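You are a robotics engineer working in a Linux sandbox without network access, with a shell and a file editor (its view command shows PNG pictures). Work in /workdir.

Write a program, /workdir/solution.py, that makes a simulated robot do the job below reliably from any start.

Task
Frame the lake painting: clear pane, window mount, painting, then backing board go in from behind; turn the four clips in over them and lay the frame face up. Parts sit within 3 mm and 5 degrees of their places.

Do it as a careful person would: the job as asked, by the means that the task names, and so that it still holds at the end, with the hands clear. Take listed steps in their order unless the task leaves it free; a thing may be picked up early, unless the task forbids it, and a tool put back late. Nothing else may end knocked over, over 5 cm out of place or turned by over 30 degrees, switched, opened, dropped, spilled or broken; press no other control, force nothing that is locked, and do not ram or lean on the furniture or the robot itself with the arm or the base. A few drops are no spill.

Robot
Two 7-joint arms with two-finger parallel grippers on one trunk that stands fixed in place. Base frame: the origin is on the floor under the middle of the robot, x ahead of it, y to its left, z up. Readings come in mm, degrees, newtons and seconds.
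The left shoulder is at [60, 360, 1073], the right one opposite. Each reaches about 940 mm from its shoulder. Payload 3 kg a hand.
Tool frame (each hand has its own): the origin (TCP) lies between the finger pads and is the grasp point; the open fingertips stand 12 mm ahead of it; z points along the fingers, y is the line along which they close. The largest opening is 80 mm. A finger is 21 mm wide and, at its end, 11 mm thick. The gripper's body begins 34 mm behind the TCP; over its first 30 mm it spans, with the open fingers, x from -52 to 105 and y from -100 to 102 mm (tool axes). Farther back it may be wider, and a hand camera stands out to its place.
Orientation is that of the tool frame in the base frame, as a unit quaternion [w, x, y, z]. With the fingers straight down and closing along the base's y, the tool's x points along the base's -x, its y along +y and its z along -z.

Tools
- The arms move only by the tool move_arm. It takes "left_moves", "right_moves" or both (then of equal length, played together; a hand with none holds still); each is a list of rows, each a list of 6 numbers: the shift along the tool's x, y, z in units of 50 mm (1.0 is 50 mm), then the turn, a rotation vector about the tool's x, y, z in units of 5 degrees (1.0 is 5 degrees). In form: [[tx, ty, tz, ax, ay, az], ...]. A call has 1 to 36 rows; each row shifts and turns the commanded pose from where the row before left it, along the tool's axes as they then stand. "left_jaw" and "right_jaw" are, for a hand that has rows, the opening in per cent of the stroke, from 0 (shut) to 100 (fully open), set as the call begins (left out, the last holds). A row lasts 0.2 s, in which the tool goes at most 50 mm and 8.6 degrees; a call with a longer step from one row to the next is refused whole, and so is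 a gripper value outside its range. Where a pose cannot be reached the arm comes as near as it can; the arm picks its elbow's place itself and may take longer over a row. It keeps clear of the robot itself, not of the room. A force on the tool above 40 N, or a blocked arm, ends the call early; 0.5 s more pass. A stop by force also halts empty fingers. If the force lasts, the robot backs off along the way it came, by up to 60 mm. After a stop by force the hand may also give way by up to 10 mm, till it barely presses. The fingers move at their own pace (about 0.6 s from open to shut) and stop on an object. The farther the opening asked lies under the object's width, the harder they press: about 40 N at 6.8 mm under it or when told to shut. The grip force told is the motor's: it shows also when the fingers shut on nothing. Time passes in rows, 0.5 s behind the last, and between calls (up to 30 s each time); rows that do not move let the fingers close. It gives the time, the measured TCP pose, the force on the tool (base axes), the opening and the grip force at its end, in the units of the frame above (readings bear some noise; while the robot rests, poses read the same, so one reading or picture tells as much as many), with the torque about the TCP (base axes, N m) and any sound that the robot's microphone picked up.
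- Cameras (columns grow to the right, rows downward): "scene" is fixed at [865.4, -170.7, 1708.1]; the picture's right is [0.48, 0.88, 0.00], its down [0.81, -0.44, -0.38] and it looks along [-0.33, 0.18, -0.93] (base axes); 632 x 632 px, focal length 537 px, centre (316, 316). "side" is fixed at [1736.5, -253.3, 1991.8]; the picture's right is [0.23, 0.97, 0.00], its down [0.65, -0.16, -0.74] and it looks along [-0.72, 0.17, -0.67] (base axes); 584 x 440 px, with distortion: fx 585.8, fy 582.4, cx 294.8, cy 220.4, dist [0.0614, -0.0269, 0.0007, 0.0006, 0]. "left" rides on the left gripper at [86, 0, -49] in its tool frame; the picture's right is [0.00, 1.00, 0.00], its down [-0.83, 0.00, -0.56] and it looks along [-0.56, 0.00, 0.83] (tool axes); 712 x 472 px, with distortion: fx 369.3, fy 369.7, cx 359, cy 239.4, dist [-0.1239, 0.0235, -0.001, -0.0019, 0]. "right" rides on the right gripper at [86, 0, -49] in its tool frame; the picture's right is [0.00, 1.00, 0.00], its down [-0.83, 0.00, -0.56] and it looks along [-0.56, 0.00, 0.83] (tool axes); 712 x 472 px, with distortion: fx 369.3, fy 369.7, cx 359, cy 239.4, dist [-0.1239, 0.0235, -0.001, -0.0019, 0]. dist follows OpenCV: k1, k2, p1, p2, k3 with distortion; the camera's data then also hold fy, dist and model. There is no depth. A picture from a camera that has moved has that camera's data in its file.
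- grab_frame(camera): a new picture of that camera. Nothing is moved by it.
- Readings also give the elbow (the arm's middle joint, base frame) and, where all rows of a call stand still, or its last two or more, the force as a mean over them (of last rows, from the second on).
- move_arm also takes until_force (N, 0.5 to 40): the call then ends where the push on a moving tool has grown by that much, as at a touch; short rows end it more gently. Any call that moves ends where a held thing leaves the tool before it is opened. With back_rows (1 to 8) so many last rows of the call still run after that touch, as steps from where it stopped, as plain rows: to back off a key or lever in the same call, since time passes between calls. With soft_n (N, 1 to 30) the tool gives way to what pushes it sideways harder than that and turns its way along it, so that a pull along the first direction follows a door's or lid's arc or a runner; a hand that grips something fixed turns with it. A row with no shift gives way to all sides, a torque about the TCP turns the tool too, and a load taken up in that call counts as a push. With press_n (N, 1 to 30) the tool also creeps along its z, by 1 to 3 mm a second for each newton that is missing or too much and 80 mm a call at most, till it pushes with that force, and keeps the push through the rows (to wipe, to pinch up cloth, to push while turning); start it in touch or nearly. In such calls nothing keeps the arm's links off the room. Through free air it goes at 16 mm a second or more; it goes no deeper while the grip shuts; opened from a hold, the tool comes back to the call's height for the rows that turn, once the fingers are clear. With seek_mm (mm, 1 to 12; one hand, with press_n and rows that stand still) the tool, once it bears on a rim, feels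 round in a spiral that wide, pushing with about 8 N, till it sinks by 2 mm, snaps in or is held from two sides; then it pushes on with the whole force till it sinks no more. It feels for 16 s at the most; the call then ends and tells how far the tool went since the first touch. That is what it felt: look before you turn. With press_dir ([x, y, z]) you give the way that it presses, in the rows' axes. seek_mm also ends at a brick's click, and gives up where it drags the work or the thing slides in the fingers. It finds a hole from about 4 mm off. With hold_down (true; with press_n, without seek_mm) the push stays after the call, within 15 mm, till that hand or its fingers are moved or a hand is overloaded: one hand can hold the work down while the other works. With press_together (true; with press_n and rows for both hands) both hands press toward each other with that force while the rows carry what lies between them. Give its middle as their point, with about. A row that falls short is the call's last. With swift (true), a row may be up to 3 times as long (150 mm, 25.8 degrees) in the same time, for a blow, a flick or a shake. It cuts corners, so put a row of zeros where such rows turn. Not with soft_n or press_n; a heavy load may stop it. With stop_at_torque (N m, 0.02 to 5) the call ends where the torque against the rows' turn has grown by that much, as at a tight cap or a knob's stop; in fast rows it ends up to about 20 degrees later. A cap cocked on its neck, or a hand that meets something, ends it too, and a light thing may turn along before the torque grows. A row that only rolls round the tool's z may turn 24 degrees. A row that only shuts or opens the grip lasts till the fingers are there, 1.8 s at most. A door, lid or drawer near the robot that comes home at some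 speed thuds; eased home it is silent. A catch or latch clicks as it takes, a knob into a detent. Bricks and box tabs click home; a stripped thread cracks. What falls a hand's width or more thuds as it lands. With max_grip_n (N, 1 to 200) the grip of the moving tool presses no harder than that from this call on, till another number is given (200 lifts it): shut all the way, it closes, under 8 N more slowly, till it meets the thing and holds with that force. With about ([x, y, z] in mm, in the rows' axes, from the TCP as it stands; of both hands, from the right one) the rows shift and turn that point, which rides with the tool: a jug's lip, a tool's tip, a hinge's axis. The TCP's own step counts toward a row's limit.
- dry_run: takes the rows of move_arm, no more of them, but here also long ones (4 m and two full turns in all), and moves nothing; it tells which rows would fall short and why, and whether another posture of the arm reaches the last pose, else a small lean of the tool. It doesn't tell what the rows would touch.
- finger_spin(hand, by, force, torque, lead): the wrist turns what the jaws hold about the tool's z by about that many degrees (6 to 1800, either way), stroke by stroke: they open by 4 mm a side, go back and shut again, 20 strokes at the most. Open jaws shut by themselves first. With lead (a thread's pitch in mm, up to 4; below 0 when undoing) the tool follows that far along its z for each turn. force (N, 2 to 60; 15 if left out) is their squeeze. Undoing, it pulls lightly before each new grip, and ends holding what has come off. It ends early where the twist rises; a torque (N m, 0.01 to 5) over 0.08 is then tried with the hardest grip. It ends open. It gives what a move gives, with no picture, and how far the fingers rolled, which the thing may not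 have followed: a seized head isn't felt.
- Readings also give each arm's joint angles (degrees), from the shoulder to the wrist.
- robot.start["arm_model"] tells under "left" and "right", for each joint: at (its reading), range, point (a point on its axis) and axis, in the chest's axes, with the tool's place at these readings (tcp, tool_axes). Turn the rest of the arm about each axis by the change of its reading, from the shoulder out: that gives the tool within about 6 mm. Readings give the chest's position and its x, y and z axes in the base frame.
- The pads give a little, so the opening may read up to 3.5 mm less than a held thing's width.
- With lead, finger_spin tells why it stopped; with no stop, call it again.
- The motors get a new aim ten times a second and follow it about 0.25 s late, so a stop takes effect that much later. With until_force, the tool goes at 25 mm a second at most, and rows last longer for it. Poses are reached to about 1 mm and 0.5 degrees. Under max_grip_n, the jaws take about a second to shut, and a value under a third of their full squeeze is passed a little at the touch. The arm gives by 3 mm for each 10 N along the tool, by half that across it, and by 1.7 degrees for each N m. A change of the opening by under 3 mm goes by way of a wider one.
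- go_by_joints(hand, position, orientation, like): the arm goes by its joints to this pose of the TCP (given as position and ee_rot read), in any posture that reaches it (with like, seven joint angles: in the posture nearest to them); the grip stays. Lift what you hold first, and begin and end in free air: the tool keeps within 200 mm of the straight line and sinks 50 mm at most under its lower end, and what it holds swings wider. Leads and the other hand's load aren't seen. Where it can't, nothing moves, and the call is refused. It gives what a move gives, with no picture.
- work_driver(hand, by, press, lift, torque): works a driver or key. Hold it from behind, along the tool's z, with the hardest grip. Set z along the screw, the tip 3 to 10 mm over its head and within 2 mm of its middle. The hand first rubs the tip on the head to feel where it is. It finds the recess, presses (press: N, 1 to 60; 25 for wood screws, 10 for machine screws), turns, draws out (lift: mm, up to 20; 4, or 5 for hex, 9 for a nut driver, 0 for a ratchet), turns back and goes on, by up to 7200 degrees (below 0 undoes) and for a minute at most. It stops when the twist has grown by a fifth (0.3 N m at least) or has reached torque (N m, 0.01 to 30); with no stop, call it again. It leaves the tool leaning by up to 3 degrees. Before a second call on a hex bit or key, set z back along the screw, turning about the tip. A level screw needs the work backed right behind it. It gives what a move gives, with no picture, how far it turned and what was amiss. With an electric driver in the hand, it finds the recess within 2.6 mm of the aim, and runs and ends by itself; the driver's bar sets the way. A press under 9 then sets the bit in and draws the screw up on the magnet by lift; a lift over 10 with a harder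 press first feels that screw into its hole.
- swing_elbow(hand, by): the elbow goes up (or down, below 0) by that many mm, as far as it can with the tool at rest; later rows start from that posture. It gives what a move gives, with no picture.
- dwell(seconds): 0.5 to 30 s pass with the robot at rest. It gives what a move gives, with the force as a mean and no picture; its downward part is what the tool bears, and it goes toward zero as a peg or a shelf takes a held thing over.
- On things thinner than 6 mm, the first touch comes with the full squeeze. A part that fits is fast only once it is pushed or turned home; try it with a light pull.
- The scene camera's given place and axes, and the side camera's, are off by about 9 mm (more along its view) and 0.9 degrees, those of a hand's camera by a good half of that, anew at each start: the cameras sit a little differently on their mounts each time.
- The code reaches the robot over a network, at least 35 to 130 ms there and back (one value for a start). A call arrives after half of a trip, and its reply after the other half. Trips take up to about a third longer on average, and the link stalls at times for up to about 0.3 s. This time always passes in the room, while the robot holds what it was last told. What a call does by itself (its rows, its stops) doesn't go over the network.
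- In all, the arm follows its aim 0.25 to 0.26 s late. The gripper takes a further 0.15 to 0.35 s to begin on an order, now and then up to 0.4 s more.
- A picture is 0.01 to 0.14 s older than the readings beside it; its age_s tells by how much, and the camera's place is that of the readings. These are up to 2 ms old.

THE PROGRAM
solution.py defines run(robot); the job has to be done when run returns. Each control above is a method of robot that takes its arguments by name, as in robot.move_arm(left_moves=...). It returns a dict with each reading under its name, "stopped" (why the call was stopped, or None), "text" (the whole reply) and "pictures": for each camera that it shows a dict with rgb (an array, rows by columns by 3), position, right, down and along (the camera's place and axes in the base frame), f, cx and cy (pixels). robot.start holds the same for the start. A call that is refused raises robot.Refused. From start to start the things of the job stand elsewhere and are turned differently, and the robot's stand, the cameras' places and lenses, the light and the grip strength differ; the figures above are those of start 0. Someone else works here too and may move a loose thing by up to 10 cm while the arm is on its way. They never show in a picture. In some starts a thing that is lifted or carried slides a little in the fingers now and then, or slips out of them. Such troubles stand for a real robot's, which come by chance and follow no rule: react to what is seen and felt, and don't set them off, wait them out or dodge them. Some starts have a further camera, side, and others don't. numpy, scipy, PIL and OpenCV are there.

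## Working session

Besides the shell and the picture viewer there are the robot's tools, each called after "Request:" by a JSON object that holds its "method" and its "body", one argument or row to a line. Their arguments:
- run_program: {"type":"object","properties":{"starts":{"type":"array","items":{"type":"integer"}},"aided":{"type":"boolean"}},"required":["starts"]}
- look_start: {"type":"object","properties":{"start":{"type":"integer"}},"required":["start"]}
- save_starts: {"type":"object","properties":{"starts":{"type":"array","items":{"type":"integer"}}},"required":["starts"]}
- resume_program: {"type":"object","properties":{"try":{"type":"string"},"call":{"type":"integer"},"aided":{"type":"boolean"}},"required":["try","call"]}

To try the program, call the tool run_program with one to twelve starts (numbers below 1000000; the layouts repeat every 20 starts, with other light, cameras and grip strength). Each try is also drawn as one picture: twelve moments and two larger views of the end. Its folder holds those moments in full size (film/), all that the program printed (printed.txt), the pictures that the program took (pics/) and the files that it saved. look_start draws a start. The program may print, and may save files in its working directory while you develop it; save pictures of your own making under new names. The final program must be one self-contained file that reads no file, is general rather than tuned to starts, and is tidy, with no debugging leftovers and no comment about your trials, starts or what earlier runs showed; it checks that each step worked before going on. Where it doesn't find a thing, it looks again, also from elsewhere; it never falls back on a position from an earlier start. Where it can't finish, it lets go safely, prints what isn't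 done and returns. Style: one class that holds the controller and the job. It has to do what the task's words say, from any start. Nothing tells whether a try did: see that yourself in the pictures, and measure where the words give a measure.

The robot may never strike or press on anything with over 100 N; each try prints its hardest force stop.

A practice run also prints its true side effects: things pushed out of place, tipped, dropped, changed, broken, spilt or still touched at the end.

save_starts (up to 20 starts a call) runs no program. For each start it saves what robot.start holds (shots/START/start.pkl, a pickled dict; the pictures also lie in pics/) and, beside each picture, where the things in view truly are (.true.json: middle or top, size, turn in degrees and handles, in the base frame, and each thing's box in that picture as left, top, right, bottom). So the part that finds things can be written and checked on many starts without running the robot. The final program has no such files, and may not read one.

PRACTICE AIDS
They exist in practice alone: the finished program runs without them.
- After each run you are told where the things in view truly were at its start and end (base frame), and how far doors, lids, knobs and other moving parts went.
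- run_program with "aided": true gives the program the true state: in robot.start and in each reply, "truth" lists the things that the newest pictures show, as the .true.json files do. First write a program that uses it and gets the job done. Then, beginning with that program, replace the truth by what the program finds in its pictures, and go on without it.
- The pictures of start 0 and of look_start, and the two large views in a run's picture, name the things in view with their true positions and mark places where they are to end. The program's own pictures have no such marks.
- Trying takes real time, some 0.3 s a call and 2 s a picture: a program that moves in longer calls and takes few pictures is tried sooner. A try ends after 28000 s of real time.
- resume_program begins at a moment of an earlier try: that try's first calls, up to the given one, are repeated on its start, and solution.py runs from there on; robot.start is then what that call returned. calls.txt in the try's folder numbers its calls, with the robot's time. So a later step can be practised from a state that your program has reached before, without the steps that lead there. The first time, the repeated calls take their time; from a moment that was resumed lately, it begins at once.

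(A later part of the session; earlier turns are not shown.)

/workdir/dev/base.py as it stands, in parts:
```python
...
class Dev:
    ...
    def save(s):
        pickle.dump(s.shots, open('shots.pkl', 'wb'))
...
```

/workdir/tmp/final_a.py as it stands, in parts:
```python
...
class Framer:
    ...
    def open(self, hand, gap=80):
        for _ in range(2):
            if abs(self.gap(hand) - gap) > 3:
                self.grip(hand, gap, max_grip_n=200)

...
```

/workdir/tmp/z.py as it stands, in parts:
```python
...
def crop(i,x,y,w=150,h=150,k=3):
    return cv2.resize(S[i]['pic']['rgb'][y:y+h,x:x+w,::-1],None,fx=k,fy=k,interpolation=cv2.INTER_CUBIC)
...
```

```bash
cd /workdir; ls; cmp solution.py tmp/final_a.py && echo same; wc -l solution.py; ls runs | tail -15
```

```text
__pycache__
dev
pics
runs
shots
solution.py
src
start0
tmp
same
1371 solution.py
036_start199
037_start186
037_start189
037_start192
037_start196
038_start200
038_start201
038_start202
038_start203
038_start204
038_start205
038_start206
038_start207
038_start208
038_start209
```

```bash
cd /workdir; sed -n 1,480p solution.py
```

```text
"""Frames the lake painting: four sheets go into the frame, the clips are turned, the frame is turned over.

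Poses are 4x4 matrices in the base frame (mm). The frame's and a block's own axes have their origin on the
table, x along the long side, y away from the robot and z up. A sheet's have their origin in its middle, x
along its long side, y towards its top edge and z out of its face.
"""
import itertools

import cv2
import numpy as np
from scipy.ndimage import gaussian_filter1d
from scipy.optimize import least_squares
from scipy.spatial.transform import Rotation

HANDS = ("left", "right")
OTHER = {"left": "right", "right": "left"}
UP = np.array([0.0, 0.0, 1.0])
ROLLS = range(0, 360, 30)

# The things: half lengths and heights in mm.
TABLE_GUESS = 760.0
FRAME, FRAME_HEIGHT = np.array([110.9, 85.4]), 18.0
REBATE, REBATE_FLOOR = np.array([90.0, 64.5]), 8.4
PIVOTS, FIN_HEIGHT = np.array([100.5, 75.0]), 10.0
BLOCK, BLOCK_HEIGHT = np.array([65.0, 44.0]), 22.0
SLOT, SLOT_FLOOR, SLOT_LEAN = 22.0, 6.0, 3.7
SHEET = np.array([89.0, 63.5])
SHEET_POINTS = np.array([(x, y, 0) for x in np.linspace(-1, 1, 19) for y in np.linspace(-1, 1, 11)]) * [*SHEET, 0]
SHEETS = {"clear pane": 2.0, "window mount": 2.0, "painting": 2.0, "backing board": 3.0}
CLIPS = {"near": (0, -1), "right": (1, 0), "far": (0, 1), "left": (-1, 0)}

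# A sheet is carried with its foot just above the clips, to this place over the frame (y, z), and goes in at a slope.
HOVER, SLOPE = np.array([30.0, FRAME_HEIGHT + FIN_HEIGHT + 5]), 55.0
# It is held this far from its top edge, the deeper the better; the mount has only its border to be held by.
BITES, BORDER_BITE = (25.0, 17.0, 10.0, 5.0), 17.0
# Where along that edge it can be held, and how far the hand then tilts in the sheet's plane (degrees).
PINCHES = [(34, 0), (34, -13), (34, 13), (34, -26), (34, 26), (55, -26), (55, -39)]
# Little more than this force (N) pushes the frame or a block along.
LIGHT_TOUCH = 0.5
# To be taken up, the frame stands out this far over the table's edge. It is held this far from its own edge,
# and turned round this far above the table.
OVERHANG, DEEP, SKIM = 28.0, 8.5, 9.0

# The hand: fingertips, camera and the balls (x, y, z, radius) that wrap it, in the tool's axes.
TIP, TIP_THICKNESS = 12.0, 11.0
CAMERA = np.array([[0, -0.8271, -0.562, 86], [1, 0, 0, 0], [0, -0.562, 0.8271, -49], [0, 0, 0, 1]])
HAND_BALLS = np.array(
    [(x, y, z, 20) for x in (-14, 14) for y in range(-84, 85, 28) for z in (-53, -84)]
    + [(-34, 0, -53, 20), (-60, 0, -92, 32), (50, 0, -80, 22), (87, 0, -56, 27)]
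    + [(0, 0, z, 62) for z in (-135, -200, -255)], float)

# Where forearms and hands keep out, as boxes (middle, half lengths) from the chest: the robot's own plate and
# arm feet, and the unseen room behind and beside it.
FENCE = [((0, 0, -358), (160, 480, 25)), ((45, 360, -130), (95, 85, 210)), ((45, -360, -130), (95, 85, 210)),
         ((-1000, 0, 0), (1000, 2000, 2000)), ((0, 1780, 0), (2000, 1000, 2000)), ((0, -1780, 0), (2000, 1000, 2000))]
# Farther than this behind the frame's middle, other things of this height may stand.
STRIP, CLUTTER = 340.0, 250.0


def shift(x=0.0, y=0.0, z=0.0):
    pose = np.eye(4)
    pose[:3, 3] = x, y, z
    return pose


def turn(axis, degrees):
    pose = np.eye(4)
    pose[:3, :3] = Rotation.from_euler(axis, degrees, degrees=True).as_matrix()
    return pose


def inverse(pose):
    return np.linalg.inv(pose)


def place(pose, points):
    return np.asarray(points, float) @ pose[:3, :3].T + pose[:3, 3]


def yaw(pose):
    return np.degrees(np.arctan2(pose[1, 0], pose[0, 0]))


def apart(a, b):
    """Distance and angle between two poses."""
    angle = Rotation.from_matrix(a[:3, :3].T @ b[:3, :3]).magnitude()
    return np.linalg.norm(a[:3, 3] - b[:3, 3]), np.degrees(angle)


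def filled(ways, step, angle):
    """Equally long ways, with poses put in between so that no leg is longer than a step or an angle."""
    ways = np.array(ways)
    poses = [ways[:, 0]]
    for a, b in zip(ways.swapaxes(0, 1), ways.swapaxes(0, 1)[1:]):
        rotation = Rotation.from_matrix(a[:, :3, :3].swapaxes(1, 2) @ b[:, :3, :3]).as_rotvec(degrees=True)
        distance = b[:, :3, 3] - a[:, :3, 3]
        count = int(max(np.linalg.norm(distance, axis=1).max() / step, np.linalg.norm(rotation, axis=1).max() / angle))
        for share in np.linspace(0, 1, count + 2)[1:]:
            poses.append(a.copy())
            poses[-1][:, :3, :3] = a[:, :3, :3] @ Rotation.from_rotvec(rotation * share, degrees=True).as_matrix()
            poses[-1][:, :3, 3] += distance * share
    return np.stack(poses, 1)


def box(half_x, half_y, height):
    """The corners of a box that stands on the origin."""
    return np.array(list(itertools.product((-half_x, half_x), (-half_y, half_y), (0, height))))


def fingers_down(spin=0.0):
    """The tool pointing down and closing along y, then spun about the vertical."""
    return turn("z", spin) @ turn("y", 180)


class Framer:
    """The controller and the job. A step that does not work out raises RuntimeError."""

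    def __init__(self, robot):
        self.robot = robot
        self.readings = dict(robot.start)
        self.random = np.random.default_rng(0)
        self.arms = {hand: self.arm_model(hand) for hand in HANDS}
        self.mounts = {}
        self.table = TABLE_GUESS
        self.edge = None
        self.frame = None
        self.blocks = {}
        self.slots = {}
        self.beyond = None
        self.holding = None
        self.seated = []
        self.clips_turned = False
        self.face_up = False

    # ---- Readings and moves ----

    def call(self, control, **arguments):
        reply = getattr(self.robot, control)(**arguments)
        self.readings.update(reply)
        if f"{self.holding}_jaw" in arguments or "left the tool" in (reply["stopped"] or ""):
            self.holding = None
        return reply

    def tool(self, hand):
        w, x, y, z = self.readings[hand + "_ee_rot"]
        pose = shift(*self.readings[hand + "_position"])
        pose[:3, :3] = Rotation.from_quat([x, y, z, w]).as_matrix()
        return pose

    def joints(self, hand):
        return np.array(self.readings[hand + "_joint angles"], float)

    def gap(self, hand):
        return self.readings[hand + "_finger_gap"]

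    def rows(self, hand, way, step, angle):
        poses = filled([[self.tool(hand), *way]], step, angle)[0]
        steps = inverse(poses[:-1]) @ poses[1:]
        turns = Rotation.from_matrix(steps[:, :3, :3]).as_rotvec(degrees=True)
        return np.hstack([steps[:, :3, 3] / 50, turns / 5]).tolist()

    def move(self, hand, *way, step=35.0, angle=7.0, jaw=None, **options):
        """Goes through the poses in straight lines. Tells whether it went on to the end without a stop."""
        rows = self.rows(hand, way, step, angle)
        if jaw is not None:
            options[hand + "_jaw"] = jaw / 0.8
        for first in range(0, len(rows), 36):
            if self.call("move_arm", **{hand + "_moves": rows[first:first + 36]}, **options)["stopped"]:
                return False
        return True

    def go(self, hand, *way, **options):
        """A move that has to arrive."""
        unstopped = self.move(hand, *way, **options)
        for _ in range(2):
            distance, angle = apart(self.tool(hand), way[-1])
            if distance < 5 and angle < 2:
                return
            pressed = np.linalg.norm(self.readings[hand + "_contact_force"]) > 8
            if not unstopped or pressed or distance > 25 or angle > 10:
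                break
            unstopped = self.move(hand, way[-1], step=10)
        raise RuntimeError(f"the {hand} hand did not get where it was sent ({self.readings['stopped']})")

    def holds(self, hand, least=0.3, most=FRAME_HEIGHT + 12):
        return self.holding == hand and least < self.gap(hand) < most

    def carry(self, hand, *way, **options):
        """A move with a thing in the hand. Tells whether the thing is still there at the end."""
        try:
            self.go(hand, *way, **options)
        except RuntimeError:
            if self.holds(hand):
                raise
        return self.holds(hand)

    def home_in(self, hand, goal, point=(0, 0, 0), within=(0.4, 0.4, 0.4), **options):
        """Corrects the pose till a point that rides with the tool is in place, measured along the frame's axes."""
        for attempt in range(7):
            now = self.tool(hand)
            miss = place(goal, point) - place(now, point)
            askew = apart(now, goal)[1] > 0.55
            if not askew and (abs(miss @ self.frame[:3, :3]) < np.array(within) + 0.05 * attempt).all():
                return
            if not self.move(hand, goal if askew else shift(*miss) @ now, step=5, **options):
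                return

    def grip(self, hand, gap, **options):
        self.call("move_arm", **{hand + "_moves": [[0] * 6], hand + "_jaw": gap / 0.8}, **options)
        if gap == 0:
            self.holding = hand

    def open(self, hand, gap=80):
        for _ in range(2):
            if abs(self.gap(hand) - gap) > 3:
                self.grip(hand, gap, max_grip_n=200)

    def feel(self, hand, goal, force=3.0, step=2.0):
        """Creeps towards a pose. Tells whether something stood in the way."""
        return not self.move(hand, goal, step=step, until_force=force)

    def lift(self, hand, height):
        self.move(hand, shift(z=height) @ self.tool(hand))

    def in_reach(self, hand, way):
        reply = self.robot.dry_run(**{hand + "_moves": self.rows(hand, way, 400, 90)})
        return "every row is in reach" in reply["text"]

    # ---- The arms' model, and ways through free air ----

    def arm_model(self, hand):
        model = self.robot.start["arm_model"][hand]
        chest = shift(*self.robot.start["chest position"])
        chest[:3, :3] = np.transpose(self.robot.start["chest axes"])
        points = place(chest, model["point"])
        axes = np.array(model["axis"]) @ chest[:3, :3].T
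        axes /= np.linalg.norm(axes, axis=1, keepdims=True)
        twists = np.zeros((7, 4, 4))
        twists[:, :3, :3] = np.cross(np.eye(3), axes[:, None])
        twists[:, :3, 3] = np.cross(points, axes)
        tool = shift(*model["tcp"])
        tool[:3, :3] = np.transpose(model["tool_axes"])
        low, high = np.transpose(model["range"])
        return dict(at=np.array(model["at"]), low=low, high=high, points=points, axes=axes, twists=twists,
                    tool=chest @ tool)

    def links(self, hand, postures):
        """Tool poses, joint points and joint axes for many postures at once."""
        arm = self.arms[hand]
        angles = np.radians(postures - arm["at"])[:, :, None, None]
        chain = np.tile(np.eye(4), (len(postures), 1, 1))
        points, axes = [], []
        for joint, twist in enumerate(arm["twists"]):
            points.append(chain[:, :3, :3] @ arm["points"][joint] + chain[:, :3, 3])
            axes.append(chain[:, :3, :3] @ arm["axes"][joint])
            angle = angles[:, joint]
            chain = chain @ (np.eye(4) + np.sin(angle) * twist + (1 - np.cos(angle)) * (twist @ twist))
        return chain @ arm["tool"], np.stack(points, 1), np.stack(axes, 1)

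    def solve(self, hand, goals, postures, rounds=45):
        """Postures for many goals, and how far each stays from the joints' limits (below 0: out of reach)."""
        arm = self.arms[hand]
        middle, half = (arm["high"] + arm["low"]) / 2, (arm["high"] - arm["low"]) / 2
        goals = np.asarray(goals)
        postures = np.broadcast_to(postures, (len(goals), 7))
        for left in range(rounds, -1, -1):
            tools, points, axes = self.links(hand, postures)
            twist = Rotation.from_matrix(goals[:, :3, :3] @ tools[:, :3, :3].swapaxes(1, 2)).as_rotvec()
            miss = np.hstack([goals[:, :3, 3] - tools[:, :3, 3], 300 * twist])
            if left == 0:
                break
            jacobian = np.dstack([np.cross(axes, tools[:, None, :3, 3] - points), 300 * axes]).swapaxes(1, 2)
            off_middle = (postures - middle) / half
            drift = (left > 5) * (-0.2 * off_middle ** 7 - 0.03 * off_middle * [0, 0, 1, 0, 0, 0, 0])
            rest = miss[..., None] - jacobian @ drift[..., None]
            pull = np.linalg.solve(jacobian @ jacobian.swapaxes(1, 2) + 150 * np.eye(6), rest)
            change = drift + (jacobian.swapaxes(1, 2) @ pull)[..., 0]
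            change *= np.minimum(1, 0.3 / (abs(change).max(1, keepdims=True) + 1e-9))
            postures = np.clip(postures + np.degrees(change), arm["low"], arm["high"])
        spare = np.minimum(postures - arm["low"], arm["high"] - postures)
        spare[:, 3] = np.minimum(spare[:, 3], 2 * (postures[:, 3] - 27))
        miss = np.linalg.norm(miss, axis=1)
        return postures, np.where(miss < 1.5, spare.min(1), -miss)

    def seeds(self, hand):
        """Postures to begin a search from: the present one, and the elbow up with the wrist in several ways."""
        wrists = [(0, 60, -130), (0, 60, 40), (110, 60, -110), (110, 60, 60), (-110, 60, -130), (-110, 60, 20)]
        return np.array([self.joints(hand)] + [(10, 30, 0, 100, *wrist) for wrist in wrists], float)

    def balls(self, hand, postures):
        """Middles and radii of balls that wrap the arm and the hand; the fingers' come last."""
        tools, points, _ = self.links(hand, postures)
        shoulder, elbow, wrist = points[:, 0], points[:, 3], points[:, 4]
        arm = [shoulder + (elbow - shoulder) * k for k in (0.3, 0.65, 1)]
        arm += [elbow + (wrist - elbow) * k for k in (0.25, 0.5, 0.75, 1)]
        fingers = [(0, side * (self.gap(hand) / 2 + 7), -3, 16) for side in (-1, 1)]
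        own = np.vstack([HAND_BALLS, fingers])
        middles = own[:, :3] @ tools[:, :3, :3].swapaxes(1, 2) + tools[:, None, :3, 3]
        return np.concatenate([np.stack(arm, 1), middles], 1), np.r_[85, 85, 85, 75, 80, 80, 80, own[:, 3]]

    def standing(self, name, lean=SLOT_LEAN):
        """A sheet's pose in its slot."""
        hand, side = self.slots[name]
        return self.blocks[hand] @ shift(0, side * SLOT, SLOT_FLOOR) @ turn("x", 90 - lean) @ shift(y=SHEET[1])

    def obstacles(self, but=None):
        """Boxes (pose, half lengths) for the table and for what stands on it."""
        table = shift(z=self.table) if self.edge is None else self.edge @ shift(y=2000)
        boxes = [(table @ shift(z=-25), (2000, 2000, 25))]
        if self.frame is not None and but != "frame":
            boxes.append((self.frame, (*FRAME, FRAME_HEIGHT)))
            boxes += [(self.clip(name), (8, 8, FIN_HEIGHT)) for name in CLIPS]
        if self.beyond is not None:
            boxes.append((self.beyond @ shift(y=2000), (2000, 2000, CLUTTER)))
        else:
            boxes.append((table, (2000, 2000, SLOT_FLOOR + 2 * SHEET[1])))
        boxes += [(block, (*BLOCK, BLOCK_HEIGHT)) for block in self.blocks.values()]
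        return boxes + [(self.standing(name, 0), (SHEET[0] + 10, SHEET[1], 16)) for name in self.slots if name != but]

    @staticmethod
    def room(middles, radii, boxes):
        """The least distance of the balls from the boxes; below 0 it is how deep they reach into them."""
        outside = (abs(place(inverse(pose), middles)) - half for pose, half in boxes)
        distances = [np.linalg.norm(np.maximum(by, 0), axis=-1) + np.minimum(by.max(-1), 0) for by in outside]
        return (np.min(distances, 0) - radii).min(-1)

    def clearance(self, hand, postures, working=False, but=None):
        """How far the arm keeps from the things, the fence and the other arm. Working fingers may touch things."""
        middles, radii = self.balls(hand, postures)
        if working:
            middles, radii = middles[:, :-2], radii[:-2]
        others, their_radii = self.balls(OTHER[hand], self.joints(OTHER[hand])[None])
        squares = (middles ** 2).sum(-1)[..., None] + (others[0] ** 2).sum(-1) - 2 * middles @ others[0].T
        from_arm = (np.sqrt(np.maximum(squares, 0)) - radii[:, None] - their_radii).min((1, 2))
        fence = [(shift(*self.robot.start["chest position"]) @ shift(*middle), half) for middle, half in FENCE]
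        from_fence = self.room(middles[:, 5:], radii[5:], fence)
        return np.min([self.room(middles, radii, self.obstacles(but)), from_arm - 25, from_fence - 15], 0)

    def routes(self, hand, goal):
        """Ways to a posture, straight or by one posture between, that gain room as they leave their ends."""
        start, arm = self.joints(hand), self.arms[hand]
        ends = self.links(hand, np.array([start, goal]))[0][:, :3, 3]
        spare = self.clearance(hand, np.array([start, goal])) - 4
        share = 1 - np.cos(np.linspace(0, np.pi / 2, 24))[:, None]
        for count, spread in ((1, 0), (40, 10), (50, 20), (80, 32)):
            vias = (start + goal) / 2 + self.random.normal(0, spread, (count, 1, 7))
            vias = np.clip(vias, arm["low"] + 8, arm["high"] - 8)
            ways = np.hstack([start + (vias - start) * share, goal + (vias - goal) * share[::-1]]).reshape(-1, 7)
            tools = self.links(hand, ways)[0][:, :3, 3]
            needed = np.minimum(45, (spare + 0.2 * np.linalg.norm(tools[:, None] - ends, axis=2)).min(1))
            free = (self.clearance(hand, ways) >= needed).reshape(count, -1).all(1)
            lengths = np.linalg.norm(np.diff(tools.reshape(count, -1, 3), axis=1), axis=2).sum(1)
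            for index in [i for i in np.argsort(lengths) if free[i]][:2]:
                yield [vias[index, 0], goal] if spread else [goal]

    def travel(self, hand, pose, posture):
        """Takes the empty hand to a pose by its joints. Tells whether it got there."""
        for route in itertools.islice(self.routes(hand, posture), 3):
            stages = [self.joints(hand)]
            for corner in route:
                count = int(abs(corner - stages[-1]).max() // 60) + 1
                stages += list(np.linspace(stages[-1], corner, count + 1)[1:])
            poses = list(self.links(hand, np.array(stages[1:]))[0][:-1]) + [pose]
            try:
                for stage, through in zip(stages[1:], poses):
                    x, y, z, w = Rotation.from_matrix(through[:3, :3]).as_quat().tolist()
                    if self.call("go_by_joints", hand=hand, position=through[:3, 3].tolist(),
                                 orientation=[w, x, y, z], like=stage.tolist())["stopped"]:
                        raise RuntimeError(f"the {hand} arm met something on its way")
            except self.robot.Refused:
                if abs(self.joints(hand) - stages[0]).max() > 1:
                    return False
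                continue
            return apart(self.tool(hand), pose)[0] < 8
        return False

    def choose(self, hand, ways, costs=0, but=None):
        """Those of several equally long ways that the arm can follow, as (cost, index, first posture)."""
        seeds, ways = self.seeds(hand), filled(ways, 30, 20)
        index = np.repeat(np.arange(len(ways)), len(seeds))
        first, spare = self.solve(hand, ways[index, 0], np.tile(seeds, (len(ways), 1)))
        clear = self.clearance(hand, first)
        distinct = np.zeros(len(index), bool)
        distinct[np.unique(np.column_stack([index, np.round(first / 25)]), axis=0, return_index=True)[1]] = True
        postures = first
        for step in range(1, ways.shape[1] + 1):
            good = (spare > 3) & (clear > 3) & distinct
            index, first, postures, spare, clear, distinct = (
                column[good] for column in (index, first, postures, spare, clear, distinct))
            if step == ways.shape[1] or not good.any():
                break
            onward, margin = self.solve(hand, ways[index, step], postures, 8)
            distinct = abs(onward - postures).max(1) < 70
            postures, spare = onward, np.minimum(spare, margin)
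            clear = np.minimum(clear, self.clearance(hand, postures, True, but))
        cost = (np.linalg.norm((first - self.joints(hand)) * [1, 1, 1, 1, 0.7, 0.7, 0.4], axis=1) / 10
                + np.maximum(0, 30 - spare) + np.maximum(0, 30 - clear) / 2 + abs(first[:, 2]) / 6
                + np.broadcast_to(costs, len(ways))[index])
        return [(cost[i], index[i], first[i]) for i in np.argsort(cost)]

    def try_reach(self, ways, costs=0, hands=HANDS, but=None):
        """Takes an empty hand to the start of the most convenient way. Tells which hand and which way, or None."""
        if len(hands) > 1:
            for hand in hands:
                self.retire(hand)
        choices = [(*choice, hand) for hand in hands for choice in self.choose(hand, ways, costs, but)[:8]]
        for _, index, posture, hand in sorted(choices, key=lambda choice: choice[0]):
            way = ways[index]
            if self.travel(hand, way[0], posture) and (len(way) == 1 or self.in_reach(hand, way[1:])):
                return hand, index
        return None

    def reach(self, ways, costs=0, hands=HANDS, but=None):
        choice = self.try_reach(ways, costs, hands, but)
        if choice is None:
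            raise RuntimeError("no arm has a free way to where it is needed")
        return choice

    def retire(self, hand):
        """Takes the empty hand up and to its own side, out of the other's way."""
        x, y, _ = self.arms[hand]["points"][0]
        spot = shift(x, y, self.table + 370) @ turn("z", 22 * np.sign(y)) @ shift(430)
        if apart(self.tool(hand), spot)[0] > 30:
            self.reach([[spot @ fingers_down(spin)] for spin in range(0, 360, 45)], hands=[hand])

    # ---- Pictures ----

    def snap(self, camera):
        """A picture, with its camera's pose and a mask of what the robot itself does not hide."""
        self.call("dwell", seconds=0.5)
        return self.view(camera, self.robot.grab_frame(camera=camera)["pictures"][camera])

    def view(self, camera, picture):
        pose = shift(*picture["position"])
        pose[:3, :3] = Rotation.from_matrix(np.transpose([picture[k] for k in ("right", "down", "along")])).as_matrix()
        view = dict(picture, camera=camera, told=pose, rgb=np.asarray(picture["rgb"], np.float32))
        view["free"] = free = np.zeros(view["rgb"].shape[:2], np.uint8)
        free[3:-3, 3:-3] = 1
        for hand in HANDS:
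            if hand == camera:
                for side in (-1, 1):
                    for corners in ([(x, y, z) for x in (-13, 13) for y in (-4, 15) for z in (-10, 14)],
                                    [(x, y, z) for x in (-13, 13) for y, z in ((2, -36), (32, -36), (17, 2), (2, 2))]):
                        corners = np.array(corners) * [1, side, 1] + [0, side * self.gap(hand) / 2, 0]
                        pixels, _ = self.project(view, place(self.tool(hand), corners))
                        cv2.fillConvexPoly(free, cv2.convexHull(pixels.astype(np.int32)), 0)
                continue
            middles, radii = self.balls(hand, self.joints(hand)[None])
            pixels, seen = self.project(view, middles[0])
            sizes = view["f"] * radii / np.linalg.norm(middles[0] - pose[:3, 3], axis=1)
            for pixel, size in zip(pixels[seen], sizes[seen]):
                cv2.circle(free, (int(pixel[0]), int(pixel[1])), int(size) + 3, 0, -1)
        return view

    def camera(self, view):
        return view["told"] @ self.mounts.get(view["camera"], np.eye(4))

    def project(self, view, points):
        local = place(inverse(self.camera(view)), points)
        depth = np.maximum(local[..., 2], 1)
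        x, y = np.clip(local[..., 0] / depth, -3, 3), np.clip(local[..., 1] / depth, -3, 3)
        k1, k2, p1, p2, k3 = view.get("dist", np.zeros(5))
        r2 = x * x + y * y
        radial = 1 + r2 * (k1 + r2 * (k2 + r2 * k3))
        column = view["f"] * (x * radial + 2 * p1 * x * y + p2 * (r2 + 2 * x * x)) + view["cx"]
        row = view.get("fy", view["f"]) * (y * radial + p1 * (r2 + 2 * y * y) + 2 * p2 * x * y) + view["cy"]
        return np.stack([column, row], -1), (local[..., 2] > 1) & (r2 < 3)

    def sample(self, view, points):
        """Colours at a two-dimensional array of points, and which of them are in sight."""
        pixels, seen = self.project(view, points)
        pixels = pixels.astype(np.float32)
        colours = cv2.remap(view["rgb"], pixels, None, cv2.INTER_LINEAR)
        return colours, seen & (cv2.remap(view["free"], pixels, None, cv2.INTER_NEAREST) > 0)

    def flatten(self, view, pose, half, pitch):
        """The picture as it lies on a pose's x-y plane; columns follow x and rows follow y."""
        x, y = np.meshgrid(*(np.arange(-int(h / pitch), int(h / pitch) + 1) * pitch for h in half))
        return self.sample(view, place(pose, np.dstack([x, y, np.zeros_like(x)])))
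```

View /workdir/runs/038_start200/film.png

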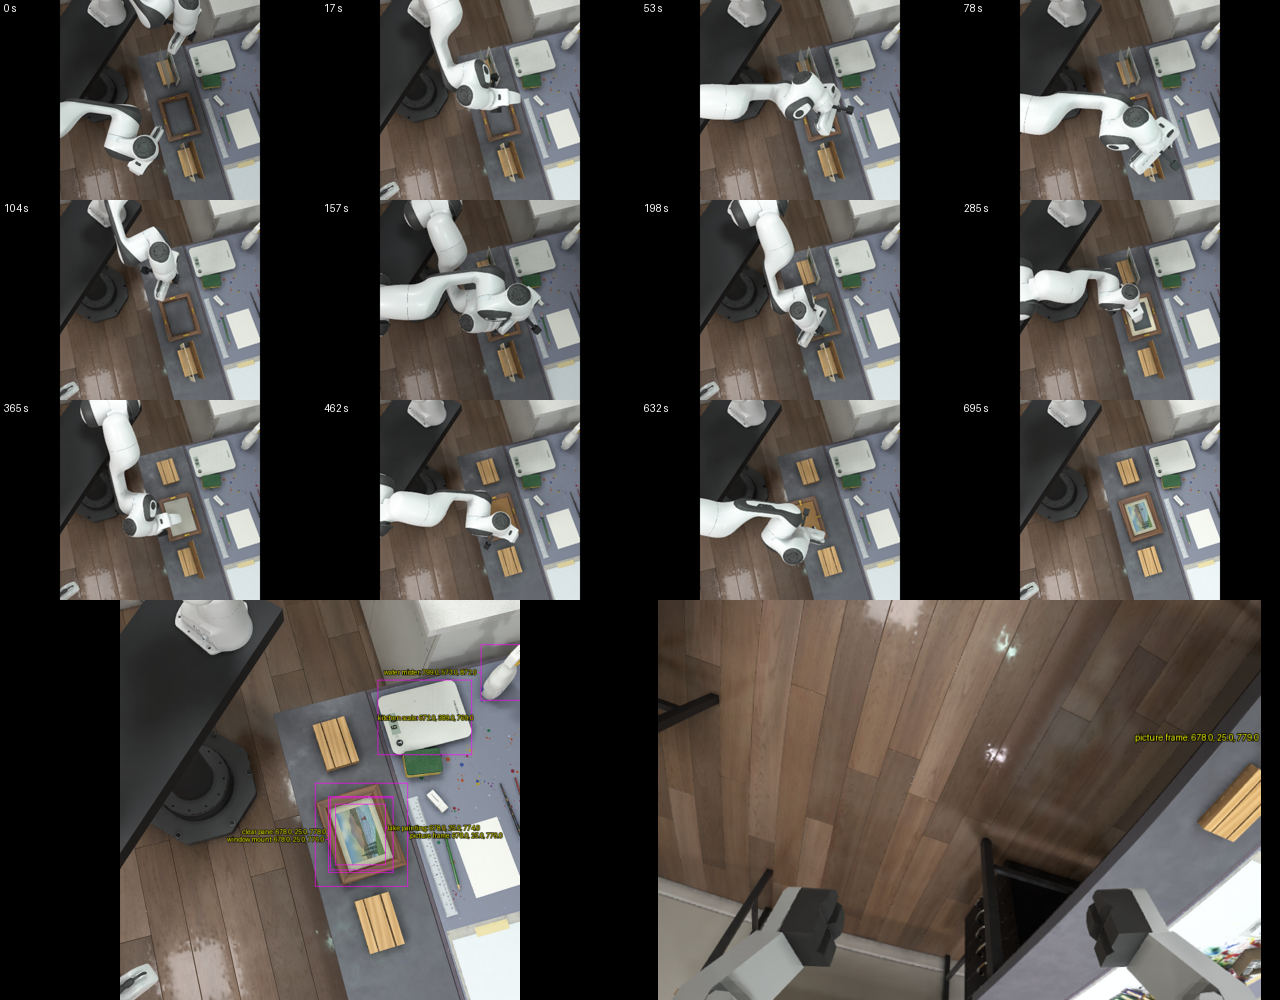

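Request:
{"method": "run_program", "body": {
  "starts": [210,211,212,213,214,215,216,217,218,219]
}}

```text
start 210: the program ran to its end; ended at 685 s after 398 calls; force stops 0; side effects: none; picture: runs/039_start210/film.png
truly, at the start (base frame, mm): picture frame middle [682.0, -8.0, 769.0], turned -47.0 degrees; clear pane middle [532.0, 174.0, 829.0], turned -52.0 degrees; window mount middle [803.0, -289.0, 829.0], turned -43.0 degrees; lake painting middle [566.0, 201.0, 829.0], turned -52.0 degrees; backing board middle [833.0, -257.0, 829.0], turned -43.0 degrees; kitchen scale tare button middle [650.0, 219.0, 779.0], slid to -0.0 (shut 0.0, open 2.0); sponge middle [728.0, 201.0, 776.0]; slotted block middle [546.0, 185.0, 771.0], turned -52.0 degrees; left frame clip middle [610.0, 62.0, 782.0], turned to 0.0 degrees (shut 0.0, open 90.0); kitchen scale middle [672.0, 318.0, 769.0], turned -45.0 degrees; front frame clip middle [734.0, 47.0, 782.0], turned to 0.0 degrees (shut 0.0, open 90.0); eraser middle [810.0, 131.0, 766.0], turned -20.0 degrees; back frame clip middle [630.0, -63.0, 782.0], turned to 0.0 degrees (shut 0.0, open 90.0); slotted block middle [816.0, -276.0, 771.0], turned -43.0 degrees; right frame clip middle [754.0, -78.0, 782.0], turned to 0.0 degrees (shut 0.0, open 90.0); water mister trigger middle [807.0, 532.0, 940.0], turned to -0.0 degrees (shut 0.0, open 20.0)
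truly, at the end (base frame, mm): picture frame middle [648.0, -34.0, 779.0], turned 135.0 degrees; clear pane middle [649.0, -34.0, 778.0], turned 135.0 degrees; window mount middle [648.0, -33.0, 776.0], turned 135.0 degrees; lake painting middle [648.0, -34.0, 774.0], turned 135.0 degrees; backing board middle [648.0, -33.0, 771.0], turned 135.0 degrees; water mister trigger middle [807.0, 532.0, 940.0], turned to -0.0 degrees (shut 0.0, open 20.0); water mister middle [799.0, 502.0, 872.0], turned -105.0 degrees
truly, parts that move: kitchen scale tare button slides from 0 (shut) to 2 (open) mm: -0 at the start, -0 to -0 on the way, -0 at the end; left frame clip turns from 0 (shut) to 90 (open) degrees: 0 at the start, 0 to 90 on the way, 89.9 at the end; front frame clip turns from 0 (shut) to 90 (open) degrees: 0 at the start, 0 to 90 on the way, 89.9 at the end; back frame clip turns from 0 (shut) to 90 (open) degrees: 0 at the start, 0 to 89.6 on the way, 89.1 at the end; right frame clip turns from 0 (shut) to 90 (open) degrees: 0 at the start, 0 to 89.9 on the way, 89.9 at the end; water mister trigger turns from 0 (shut) to 20 (open) degrees: -0 at the start, -0 to -0 on the way, -0 at the end
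The painting is framed.

start 211: the program ran to its end; ended at 683 s after 411 calls; force stops 0; side effects: none; picture: runs/039_start211/film.png
truly, at the start (base frame, mm): picture frame middle [514.0, -45.0, 769.0], turned -38.0 degrees; clear pane middle [382.0, 168.0, 829.0], turned -48.0 degrees; window mount middle [692.0, -247.0, 829.0], turned -59.0 degrees; lake painting middle [415.0, 197.0, 829.0], turned -48.0 degrees; backing board middle [730.0, -224.0, 829.0], turned -59.0 degrees; water mister trigger middle [665.0, 532.0, 940.0], turned to -0.0 degrees (shut 0.0, open 20.0); back frame clip middle [471.0, -107.0, 782.0], turned to 0.0 degrees (shut 0.0, open 90.0); right frame clip middle [596.0, -104.0, 782.0], turned to 0.0 degrees (shut 0.0, open 90.0); water mister middle [657.0, 502.0, 872.0], turned -105.0 degrees; sponge middle [586.0, 201.0, 776.0]; kitchen scale middle [530.0, 318.0, 769.0], turned -45.0 degrees; slotted block middle [708.0, -237.0, 771.0], turned -59.0 degrees; kitchen scale tare button middle [508.0, 219.0, 779.0], slid to -0.0 (shut 0.0, open 2.0); front frame clip middle [558.0, 16.0, 782.0], turned to 0.0 degrees (shut 0.0, open 90.0); left frame clip middle [433.0, 14.0, 782.0], turned to 0.0 degrees (shut 0.0, open 90.0); eraser middle [668.0, 131.0, 766.0], turned -20.0 degrees
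truly, at the end (base frame, mm): picture frame middle [515.0, -45.0, 779.0], turned 134.0 degrees; clear pane middle [515.0, -44.0, 778.0], turned 134.0 degrees; window mount middle [515.0, -44.0, 776.0], turned 134.0 degrees; lake painting middle [515.0, -44.0, 774.0], turned 134.0 degrees; backing board middle [516.0, -44.0, 771.0], turned 134.0 degrees; water mister trigger middle [665.0, 532.0, 940.0], turned to -0.0 degrees (shut 0.0, open 20.0); water mister middle [657.0, 502.0, 872.0], turned -105.0 degrees; kitchen scale middle [530.0, 318.0, 769.0], turned -45.0 degrees
truly, parts that move: water mister trigger turns from 0 (shut) to 20 (open) degrees: -0 at the start, -0 to -0 on the way, -0 at the end; back frame clip turns from 0 (shut) to 90 (open) degrees: 0 at the start, 0 to 90 on the way, 89.1 at the end; right frame clip turns from 0 (shut) to 90 (open) degrees: 0 at the start, 0 to 90 on the way, 90 at the end; kitchen scale tare button slides from 0 (shut) to 2 (open) mm: -0 at the start, -0 to -0 on the way, -0 at the end; front frame clip turns from 0 (shut) to 90 (open) degrees: 0 at the start, 0 to 90 on the way, 89.3 at the end; left frame clip turns from 0 (shut) to 90 (open) degrees: 0 at the start, 0 to 90 on the way, 90 at the end
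The painting is framed.

start 212: the program ran to its end; ended at 695 s after 403 calls; force stops 0; side effects: none; picture: runs/039_start212/film.png
truly, at the start (base frame, mm): 
truly, at the end (base frame, mm): picture frame middle [666.0, -61.0, 779.0], turned 136.0 degrees; clear pane middle [667.0, -61.0, 778.0], turned 136.0 degrees; window mount middle [666.0, -60.0, 776.0], turned 136.0 degrees; lake painting middle [667.0, -61.0, 774.0], turned 136.0 degrees; backing board middle [666.0, -60.0, 771.0], turned 136.0 degrees; water mister trigger middle [807.0, 532.0, 940.0], turned to -0.0 degrees (shut 0.0, open 20.0); water mister middle [799.0, 502.0, 872.0], turned -105.0 degrees
truly, parts that move: back frame clip turns from 0 (shut) to 90 (open) degrees: 0 at the start, 0 to 89.6 on the way, 89 at the end; left frame clip turns from 0 (shut) to 90 (open) degrees: 0 at the start, 0 to 89.7 on the way, 89.7 at the end; front frame clip turns from 0 (shut) to 90 (open) degrees: 0 at the start, 0 to 89.8 on the way, 89.4 at the end; right frame clip turns from 0 (shut) to 90 (open) degrees: 0 at the start, 0 to 89.8 on the way, 89.8 at the end; kitchen scale tare button slides from 0 (shut) to 2 (open) mm: -0 at the start, -0 to -0 on the way, -0 at the end; water mister trigger turns from 0 (shut) to 20 (open) degrees: -0 at the start, -0 to -0 on the way, -0 at the end
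The painting is framed.

start 213: the program ran to its end; ended at 664 s after 400 calls; force stops 0; side effects: none; picture: runs/039_start213/film.png
truly, at the start (base frame, mm): 
truly, at the end (base frame, mm): picture frame middle [576.0, -114.0, 779.0], turned 135.0 degrees; clear pane middle [577.0, -113.0, 778.0], turned 135.0 degrees; window mount middle [576.0, -113.0, 776.0], turned 135.0 degrees; lake painting middle [576.0, -113.0, 774.0], turned 135.0 degrees; backing board middle [576.0, -113.0, 771.0], turned 135.0 degrees; water mister middle [693.0, 467.0, 872.0], turned -105.0 degrees; kitchen scale middle [566.0, 283.0, 769.0], turned -45.0 degrees
truly, parts that move: back frame clip turns from 0 (shut) to 90 (open) degrees: 0 at the start, 0 to 89.2 on the way, 88.2 at the end; left frame clip turns from 0 (shut) to 90 (open) degrees: 0 at the start, 0 to 90 on the way, 90 at the end; front frame clip turns from 0 (shut) to 90 (open) degrees: 0 at the start, 0 to 90 on the way, 89.5 at the end; right frame clip turns from 0 (shut) to 90 (open) degrees: 0 at the start, 0 to 89.9 on the way, 89.9 at the end; kitchen scale tare button slides from 0 (shut) to 2 (open) mm: -0 at the start, -0 to -0 on the way, -0 at the end; water mister trigger turns from 0 (shut) to 20 (open) degrees: -0 at the start, -0 to -0 on the way, -0 at the end
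The painting is framed.

start 214: the program ran to its end; ended at 671 s after 391 calls; force stops 0; side effects: none; picture: runs/039_start214/film.png
truly, at the start (base frame, mm): 
truly, at the end (base frame, mm): picture frame middle [576.0, 31.0, 779.0], turned 135.0 degrees; clear pane middle [576.0, 32.0, 778.0], turned 135.0 degrees; window mount middle [577.0, 31.0, 776.0], turned 135.0 degrees; lake painting middle [577.0, 31.0, 774.0], turned 135.0 degrees; backing board middle [577.0, 31.0, 771.0], turned 135.0 degrees; water mister middle [693.0, 608.0, 872.0], turned -105.0 degrees; kitchen scale middle [566.0, 424.0, 769.0], turned -45.0 degrees; kitchen scale tare button middle [544.0, 325.0, 779.0], slid to -0.0 (shut 0.0, open 2.0); sponge middle [622.0, 307.0, 776.0]
truly, parts that move: back frame clip turns from 0 (shut) to 90 (open) degrees: 0 at the start, 0 to 89.6 on the way, 89.6 at the end; left frame clip turns from 0 (shut) to 90 (open) degrees: 0 at the start, 0 to 90 on the way, 90 at the end; front frame clip turns from 0 (shut) to 90 (open) degrees: 0 at the start, 0 to 90 on the way, 89.7 at the end; right frame clip turns from 0 (shut) to 90 (open) degrees: 0 at the start, 0 to 90 on the way, 90 at the end; kitchen scale tare button slides from 0 (shut) to 2 (open) mm: -0 at the start, -0 to -0 on the way, -0 at the end; water mister trigger turns from 0 (shut) to 20 (open) degrees: -0 at the start, -0 to -0 on the way, -0 at the end
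The painting is framed.

start 215: the program ran to its end; ended at 659 s after 390 calls; force stops 0; side effects: none; picture: runs/039_start215/film.png
truly, at the start (base frame, mm): picture frame middle [591.0, -26.0, 769.0], turned -52.0 degrees; clear pane middle [426.0, 170.0, 829.0], turned -46.0 degrees; window mount middle [761.0, -190.0, 829.0], turned -75.0 degrees; lake painting middle [458.0, 201.0, 829.0], turned -46.0 degrees; backing board middle [803.0, -178.0, 829.0], turned -75.0 degrees; kitchen scale tare button middle [544.0, 254.0, 779.0], slid to -0.0 (shut 0.0, open 2.0); sponge middle [622.0, 236.0, 776.0]; left frame clip middle [526.0, 50.0, 782.0], turned to 0.0 degrees (shut 0.0, open 90.0); slotted block middle [440.0, 183.0, 771.0], turned -46.0 degrees; eraser middle [704.0, 166.0, 766.0], turned -20.0 degrees; front frame clip middle [647.0, 24.0, 782.0], turned to 0.0 degrees (shut 0.0, open 90.0); kitchen scale middle [566.0, 354.0, 769.0], turned -45.0 degrees; back frame clip middle [535.0, -76.0, 782.0], turned to 0.0 degrees (shut 0.0, open 90.0); steel ruler middle [757.0, 35.0, 761.0], turned -43.0 degrees; pencil middle [803.0, 53.0, 763.0], turned -48.0 degrees; right frame clip middle [657.0, -102.0, 782.0], turned to 0.0 degrees (shut 0.0, open 90.0)
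truly, at the end (base frame, mm): picture frame middle [580.0, -37.0, 779.0], turned 135.0 degrees; clear pane middle [580.0, -36.0, 778.0], turned 135.0 degrees; window mount middle [580.0, -36.0, 776.0], turned 135.0 degrees; lake painting middle [580.0, -36.0, 774.0], turned 135.0 degrees; backing board middle [581.0, -37.0, 771.0], turned 135.0 degrees; water mister middle [693.0, 537.0, 872.0], turned -105.0 degrees; kitchen scale middle [566.0, 354.0, 769.0], turned -45.0 degrees; kitchen scale tare button middle [544.0, 254.0, 779.0], slid to -0.0 (shut 0.0, open 2.0)
truly, parts that move: kitchen scale tare button slides from 0 (shut) to 2 (open) mm: -0 at the start, -0 to -0 on the way, -0 at the end; left frame clip turns from 0 (shut) to 90 (open) degrees: 0 at the start, 0 to 89.6 on the way, 89.6 at the end; front frame clip turns from 0 (shut) to 90 (open) degrees: 0 at the start, 0 to 90 on the way, 90 at the end; back frame clip turns from 0 (shut) to 90 (open) degrees: 0 at the start, 0 to 90 on the way, 89.7 at the end; right frame clip turns from 0 (shut) to 90 (open) degrees: 0 at the start, 0 to 90 on the way, 90 at the end; water mister trigger turns from 0 (shut) to 20 (open) degrees: -0 at the start, -0 to -0 on the way, -0 at the end
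The painting is framed.

start 216: the program ran to its end; ended at 654 s after 381 calls; force stops 0; side effects: none; picture: runs/039_start216/film.png
truly, at the start (base frame, mm): 
truly, at the end (base frame, mm): picture frame middle [530.0, 56.0, 779.0], turned 90.0 degrees; clear pane middle [531.0, 57.0, 778.0], turned 90.0 degrees; window mount middle [531.0, 57.0, 776.0], turned 90.0 degrees; lake painting middle [531.0, 56.0, 774.0], turned 90.0 degrees; backing board middle [531.0, 56.0, 771.0], turned 90.0 degrees; slotted block middle [542.0, 299.0, 771.0], turned -70.0 degrees
truly, parts that move: back frame clip turns from 0 (shut) to 90 (open) degrees: 0 at the start, 0 to 89.8 on the way, 89.4 at the end; left frame clip turns from 0 (shut) to 90 (open) degrees: 0 at the start, 0 to 89.7 on the way, 89.7 at the end; front frame clip turns from 0 (shut) to 90 (open) degrees: 0 at the start, 0 to 90 on the way, 90 at the end; right frame clip turns from 0 (shut) to 90 (open) degrees: 0 at the start, 0 to 90 on the way, 90 at the end; kitchen scale tare button slides from 0 (shut) to 2 (open) mm: -0 at the start, -0 to -0 on the way, -0 at the end
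The painting is framed.

start 217: the program ran to its end; ended at 689 s after 397 calls; force stops 0; side effects: none; picture: runs/039_start217/film.png
truly, at the start (base frame, mm): 
truly, at the end (base frame, mm): picture frame middle [603.0, 10.0, 779.0], turned 135.0 degrees; clear pane middle [604.0, 10.0, 778.0], turned 135.0 degrees; window mount middle [604.0, 11.0, 776.0], turned 135.0 degrees; lake painting middle [604.0, 10.0, 774.0], turned 135.0 degrees; backing board middle [604.0, 11.0, 771.0], turned 135.0 degrees; water mister middle [728.0, 573.0, 872.0], turned -105.0 degrees; kitchen scale middle [601.0, 389.0, 769.0], turned -45.0 degrees; kitchen scale tare button middle [579.0, 289.0, 779.0], slid to -0.0 (shut 0.0, open 2.0)
truly, parts that move: back frame clip turns from 0 (shut) to 90 (open) degrees: 0 at the start, 0 to 89.3 on the way, 88.6 at the end; left frame clip turns from 0 (shut) to 90 (open) degrees: 0 at the start, 0 to 89.5 on the way, 89.5 at the end; front frame clip turns from 0 (shut) to 90 (open) degrees: 0 at the start, 0 to 90 on the way, 89.9 at the end; right frame clip turns from 0 (shut) to 90 (open) degrees: 0 at the start, 0 to 90 on the way, 90 at the end; kitchen scale tare button slides from 0 (shut) to 2 (open) mm: -0 at the start, -0 to -0 on the way, -0 at the end
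The painting is framed.

start 218: the program ran to its end; ended at 695 s after 411 calls; force stops 0; side effects: none; picture: runs/039_start218/film.png
truly, at the start (base frame, mm): picture frame middle [604.0, -106.0, 769.0], turned -43.0 degrees; clear pane middle [424.0, 143.0, 829.0], turned -38.0 degrees; window mount middle [731.0, -295.0, 829.0], turned -55.0 degrees; lake painting middle [451.0, 178.0, 829.0], turned -38.0 degrees; backing board middle [767.0, -269.0, 829.0], turned -55.0 degrees; back frame clip middle [556.0, -163.0, 782.0], turned to 0.0 degrees (shut 0.0, open 90.0); right frame clip middle [680.0, -172.0, 782.0], turned to 0.0 degrees (shut 0.0, open 90.0); kitchen scale tare button middle [544.0, 183.0, 779.0], slid to -0.0 (shut 0.0, open 2.0); slotted block middle [747.0, -284.0, 771.0], turned -55.0 degrees; sponge middle [622.0, 165.0, 776.0]; kitchen scale middle [566.0, 283.0, 769.0], turned -45.0 degrees; water mister trigger middle [701.0, 497.0, 940.0], turned to -0.0 degrees (shut 0.0, open 20.0); slotted block middle [436.0, 158.0, 771.0], turned -38.0 degrees; water mister middle [693.0, 467.0, 872.0], turned -105.0 degrees; front frame clip middle [653.0, -48.0, 782.0], turned to 0.0 degrees (shut 0.0, open 90.0); left frame clip middle [528.0, -40.0, 782.0], turned to 0.0 degrees (shut 0.0, open 90.0)
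truly, at the end (base frame, mm): picture frame middle [597.0, -113.0, 779.0], turned 136.0 degrees; clear pane middle [598.0, -113.0, 778.0], turned 136.0 degrees; window mount middle [597.0, -112.0, 776.0], turned 136.0 degrees; lake painting middle [598.0, -113.0, 774.0], turned 136.0 degrees; backing board middle [597.0, -112.0, 771.0], turned 136.0 degrees; water mister trigger middle [701.0, 497.0, 940.0], turned to -0.0 degrees (shut 0.0, open 20.0); water mister middle [693.0, 467.0, 872.0], turned -105.0 degrees; kitchen scale middle [566.0, 283.0, 769.0], turned -45.0 degrees
truly, parts that move: back frame clip turns from 0 (shut) to 90 (open) degrees: 0 at the start, 0 to 89.6 on the way, 88.7 at the end; right frame clip turns from 0 (shut) to 90 (open) degrees: 0 at the start, 0 to 90 on the way, 90 at the end; kitchen scale tare button slides from 0 (shut) to 2 (open) mm: -0 at the start, -0 to -0 on the way, -0 at the end; water mister trigger turns from 0 (shut) to 20 (open) degrees: -0 at the start, -0 to -0 on the way, -0 at the end; front frame clip turns from 0 (shut) to 90 (open) degrees: 0 at the start, 0 to 90 on the way, 89.9 at the end; left frame clip turns from 0 (shut) to 90 (open) degrees: 0 at the start, 0 to 89.7 on the way, 89.7 at the end
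The painting is framed.

start 219: the program ran to its end; ended at 668 s after 388 calls; force stops 0; side effects: none; picture: runs/039_start219/film.png
truly, at the start (base frame, mm): 
truly, at the end (base frame, mm): picture frame middle [618.0, -87.0, 779.0], turned 135.0 degrees; clear pane middle [619.0, -87.0, 778.0], turned 135.0 degrees; window mount middle [619.0, -86.0, 776.0], turned 135.0 degrees; lake painting middle [618.0, -86.0, 774.0], turned 135.0 degrees; backing board middle [619.0, -86.0, 771.0], turned 135.0 degrees; water mister middle [728.0, 502.0, 872.0], turned -105.0 degrees; kitchen scale middle [601.0, 318.0, 769.0], turned -45.0 degrees
truly, parts that move: back frame clip turns from 0 (shut) to 90 (open) degrees: 0 at the start, 0 to 90 on the way, 90 at the end; left frame clip turns from 0 (shut) to 90 (open) degrees: 0 at the start, 0 to 89.9 on the way, 89.9 at the end; front frame clip turns from 0 (shut) to 90 (open) degrees: 0 at the start, 0 to 89.8 on the way, 89.6 at the end; right frame clip turns from 0 (shut) to 90 (open) degrees: 0 at the start, 0 to 90 on the way, 90 at the end; kitchen scale tare button slides from 0 (shut) to 2 (open) mm: -0 at the start, -0 to -0 on the way, -0 at the end; water mister trigger turns from 0 (shut) to 20 (open) degrees: -0 at the start, -0 to -0 on the way, -0 at the end
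The painting is framed.
```

```bash
cd /workdir; ls runs/039_start210 runs/039_start210/film; for d in runs/038_* runs/039_*; do echo -n "$d: "; tr '\n' '|' < $d/printed.txt; echo; done; grep -il "left the tool\|thud" runs/03[89]_*/calls.txt; head -5 runs/039_start210/calls.txt
python3 - <<'E'
from PIL import Image
import glob
ims=[]
for d in sorted(glob.glob('runs/039_start*')):
    im=Image.open(d+'/film.png').convert('RGB')
    ims.append(im.crop((120,600,520,1000)))
W=Image.new('RGB',(2000,800))
for i,im in enumerate(ims): W.paste(im,((i%5)*400,(i//5)*400))
W.save('tmp/ends039.png')
E
cmp solution.py tmp/final_a.py && echo unchanged; grep -n "open(\|truth\|import " solution.py | grep -v "self.open\|def open"
```

```text
runs/039_start210:
calls.txt
film
film.png
pics
printed.txt
solution.py

runs/039_start210/film:
00_0s.png
01_17s.png
02_53s.png
03_78s.png
04_107s.png
05_147s.png
06_207s.png
07_271s.png
08_342s.png
09_425s.png
10_587s.png
11_685s.png
runs/038_start200: The painting is framed.|
runs/038_start201: The painting is framed.|
runs/038_start202: The painting is framed.|
runs/038_start203: The painting is framed.|
runs/038_start204: The painting is framed.|
runs/038_start205: The painting is framed.|
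runs/038_start206: The painting is framed.|
runs/038_start207: The painting is framed.|
runs/038_start208: The painting is framed.|
runs/038_start209: The painting is framed.|
runs/039_start210: The painting is framed.|
runs/039_start211: The painting is framed.|
runs/039_start212: The painting is framed.|
runs/039_start213: The painting is framed.|
runs/039_start214: The painting is framed.|
runs/039_start215: The painting is framed.|
runs/039_start216: The painting is framed.|
runs/039_start217: The painting is framed.|
runs/039_start218: The painting is framed.|
runs/039_start219: The painting is framed.|
1 1.8 s go_by_joints
2 4.2 s go_by_joints
3 5.3 s dwell
4 5.4 s grab_frame
5 8.9 s go_by_joints
unchanged
7:import itertools
9:import cv2
10:import numpy as np
11:from scipy.ndimage import gaussian_filter1d
12:from scipy.optimize import least_squares
13:from scipy.spatial.transform import Rotation
```

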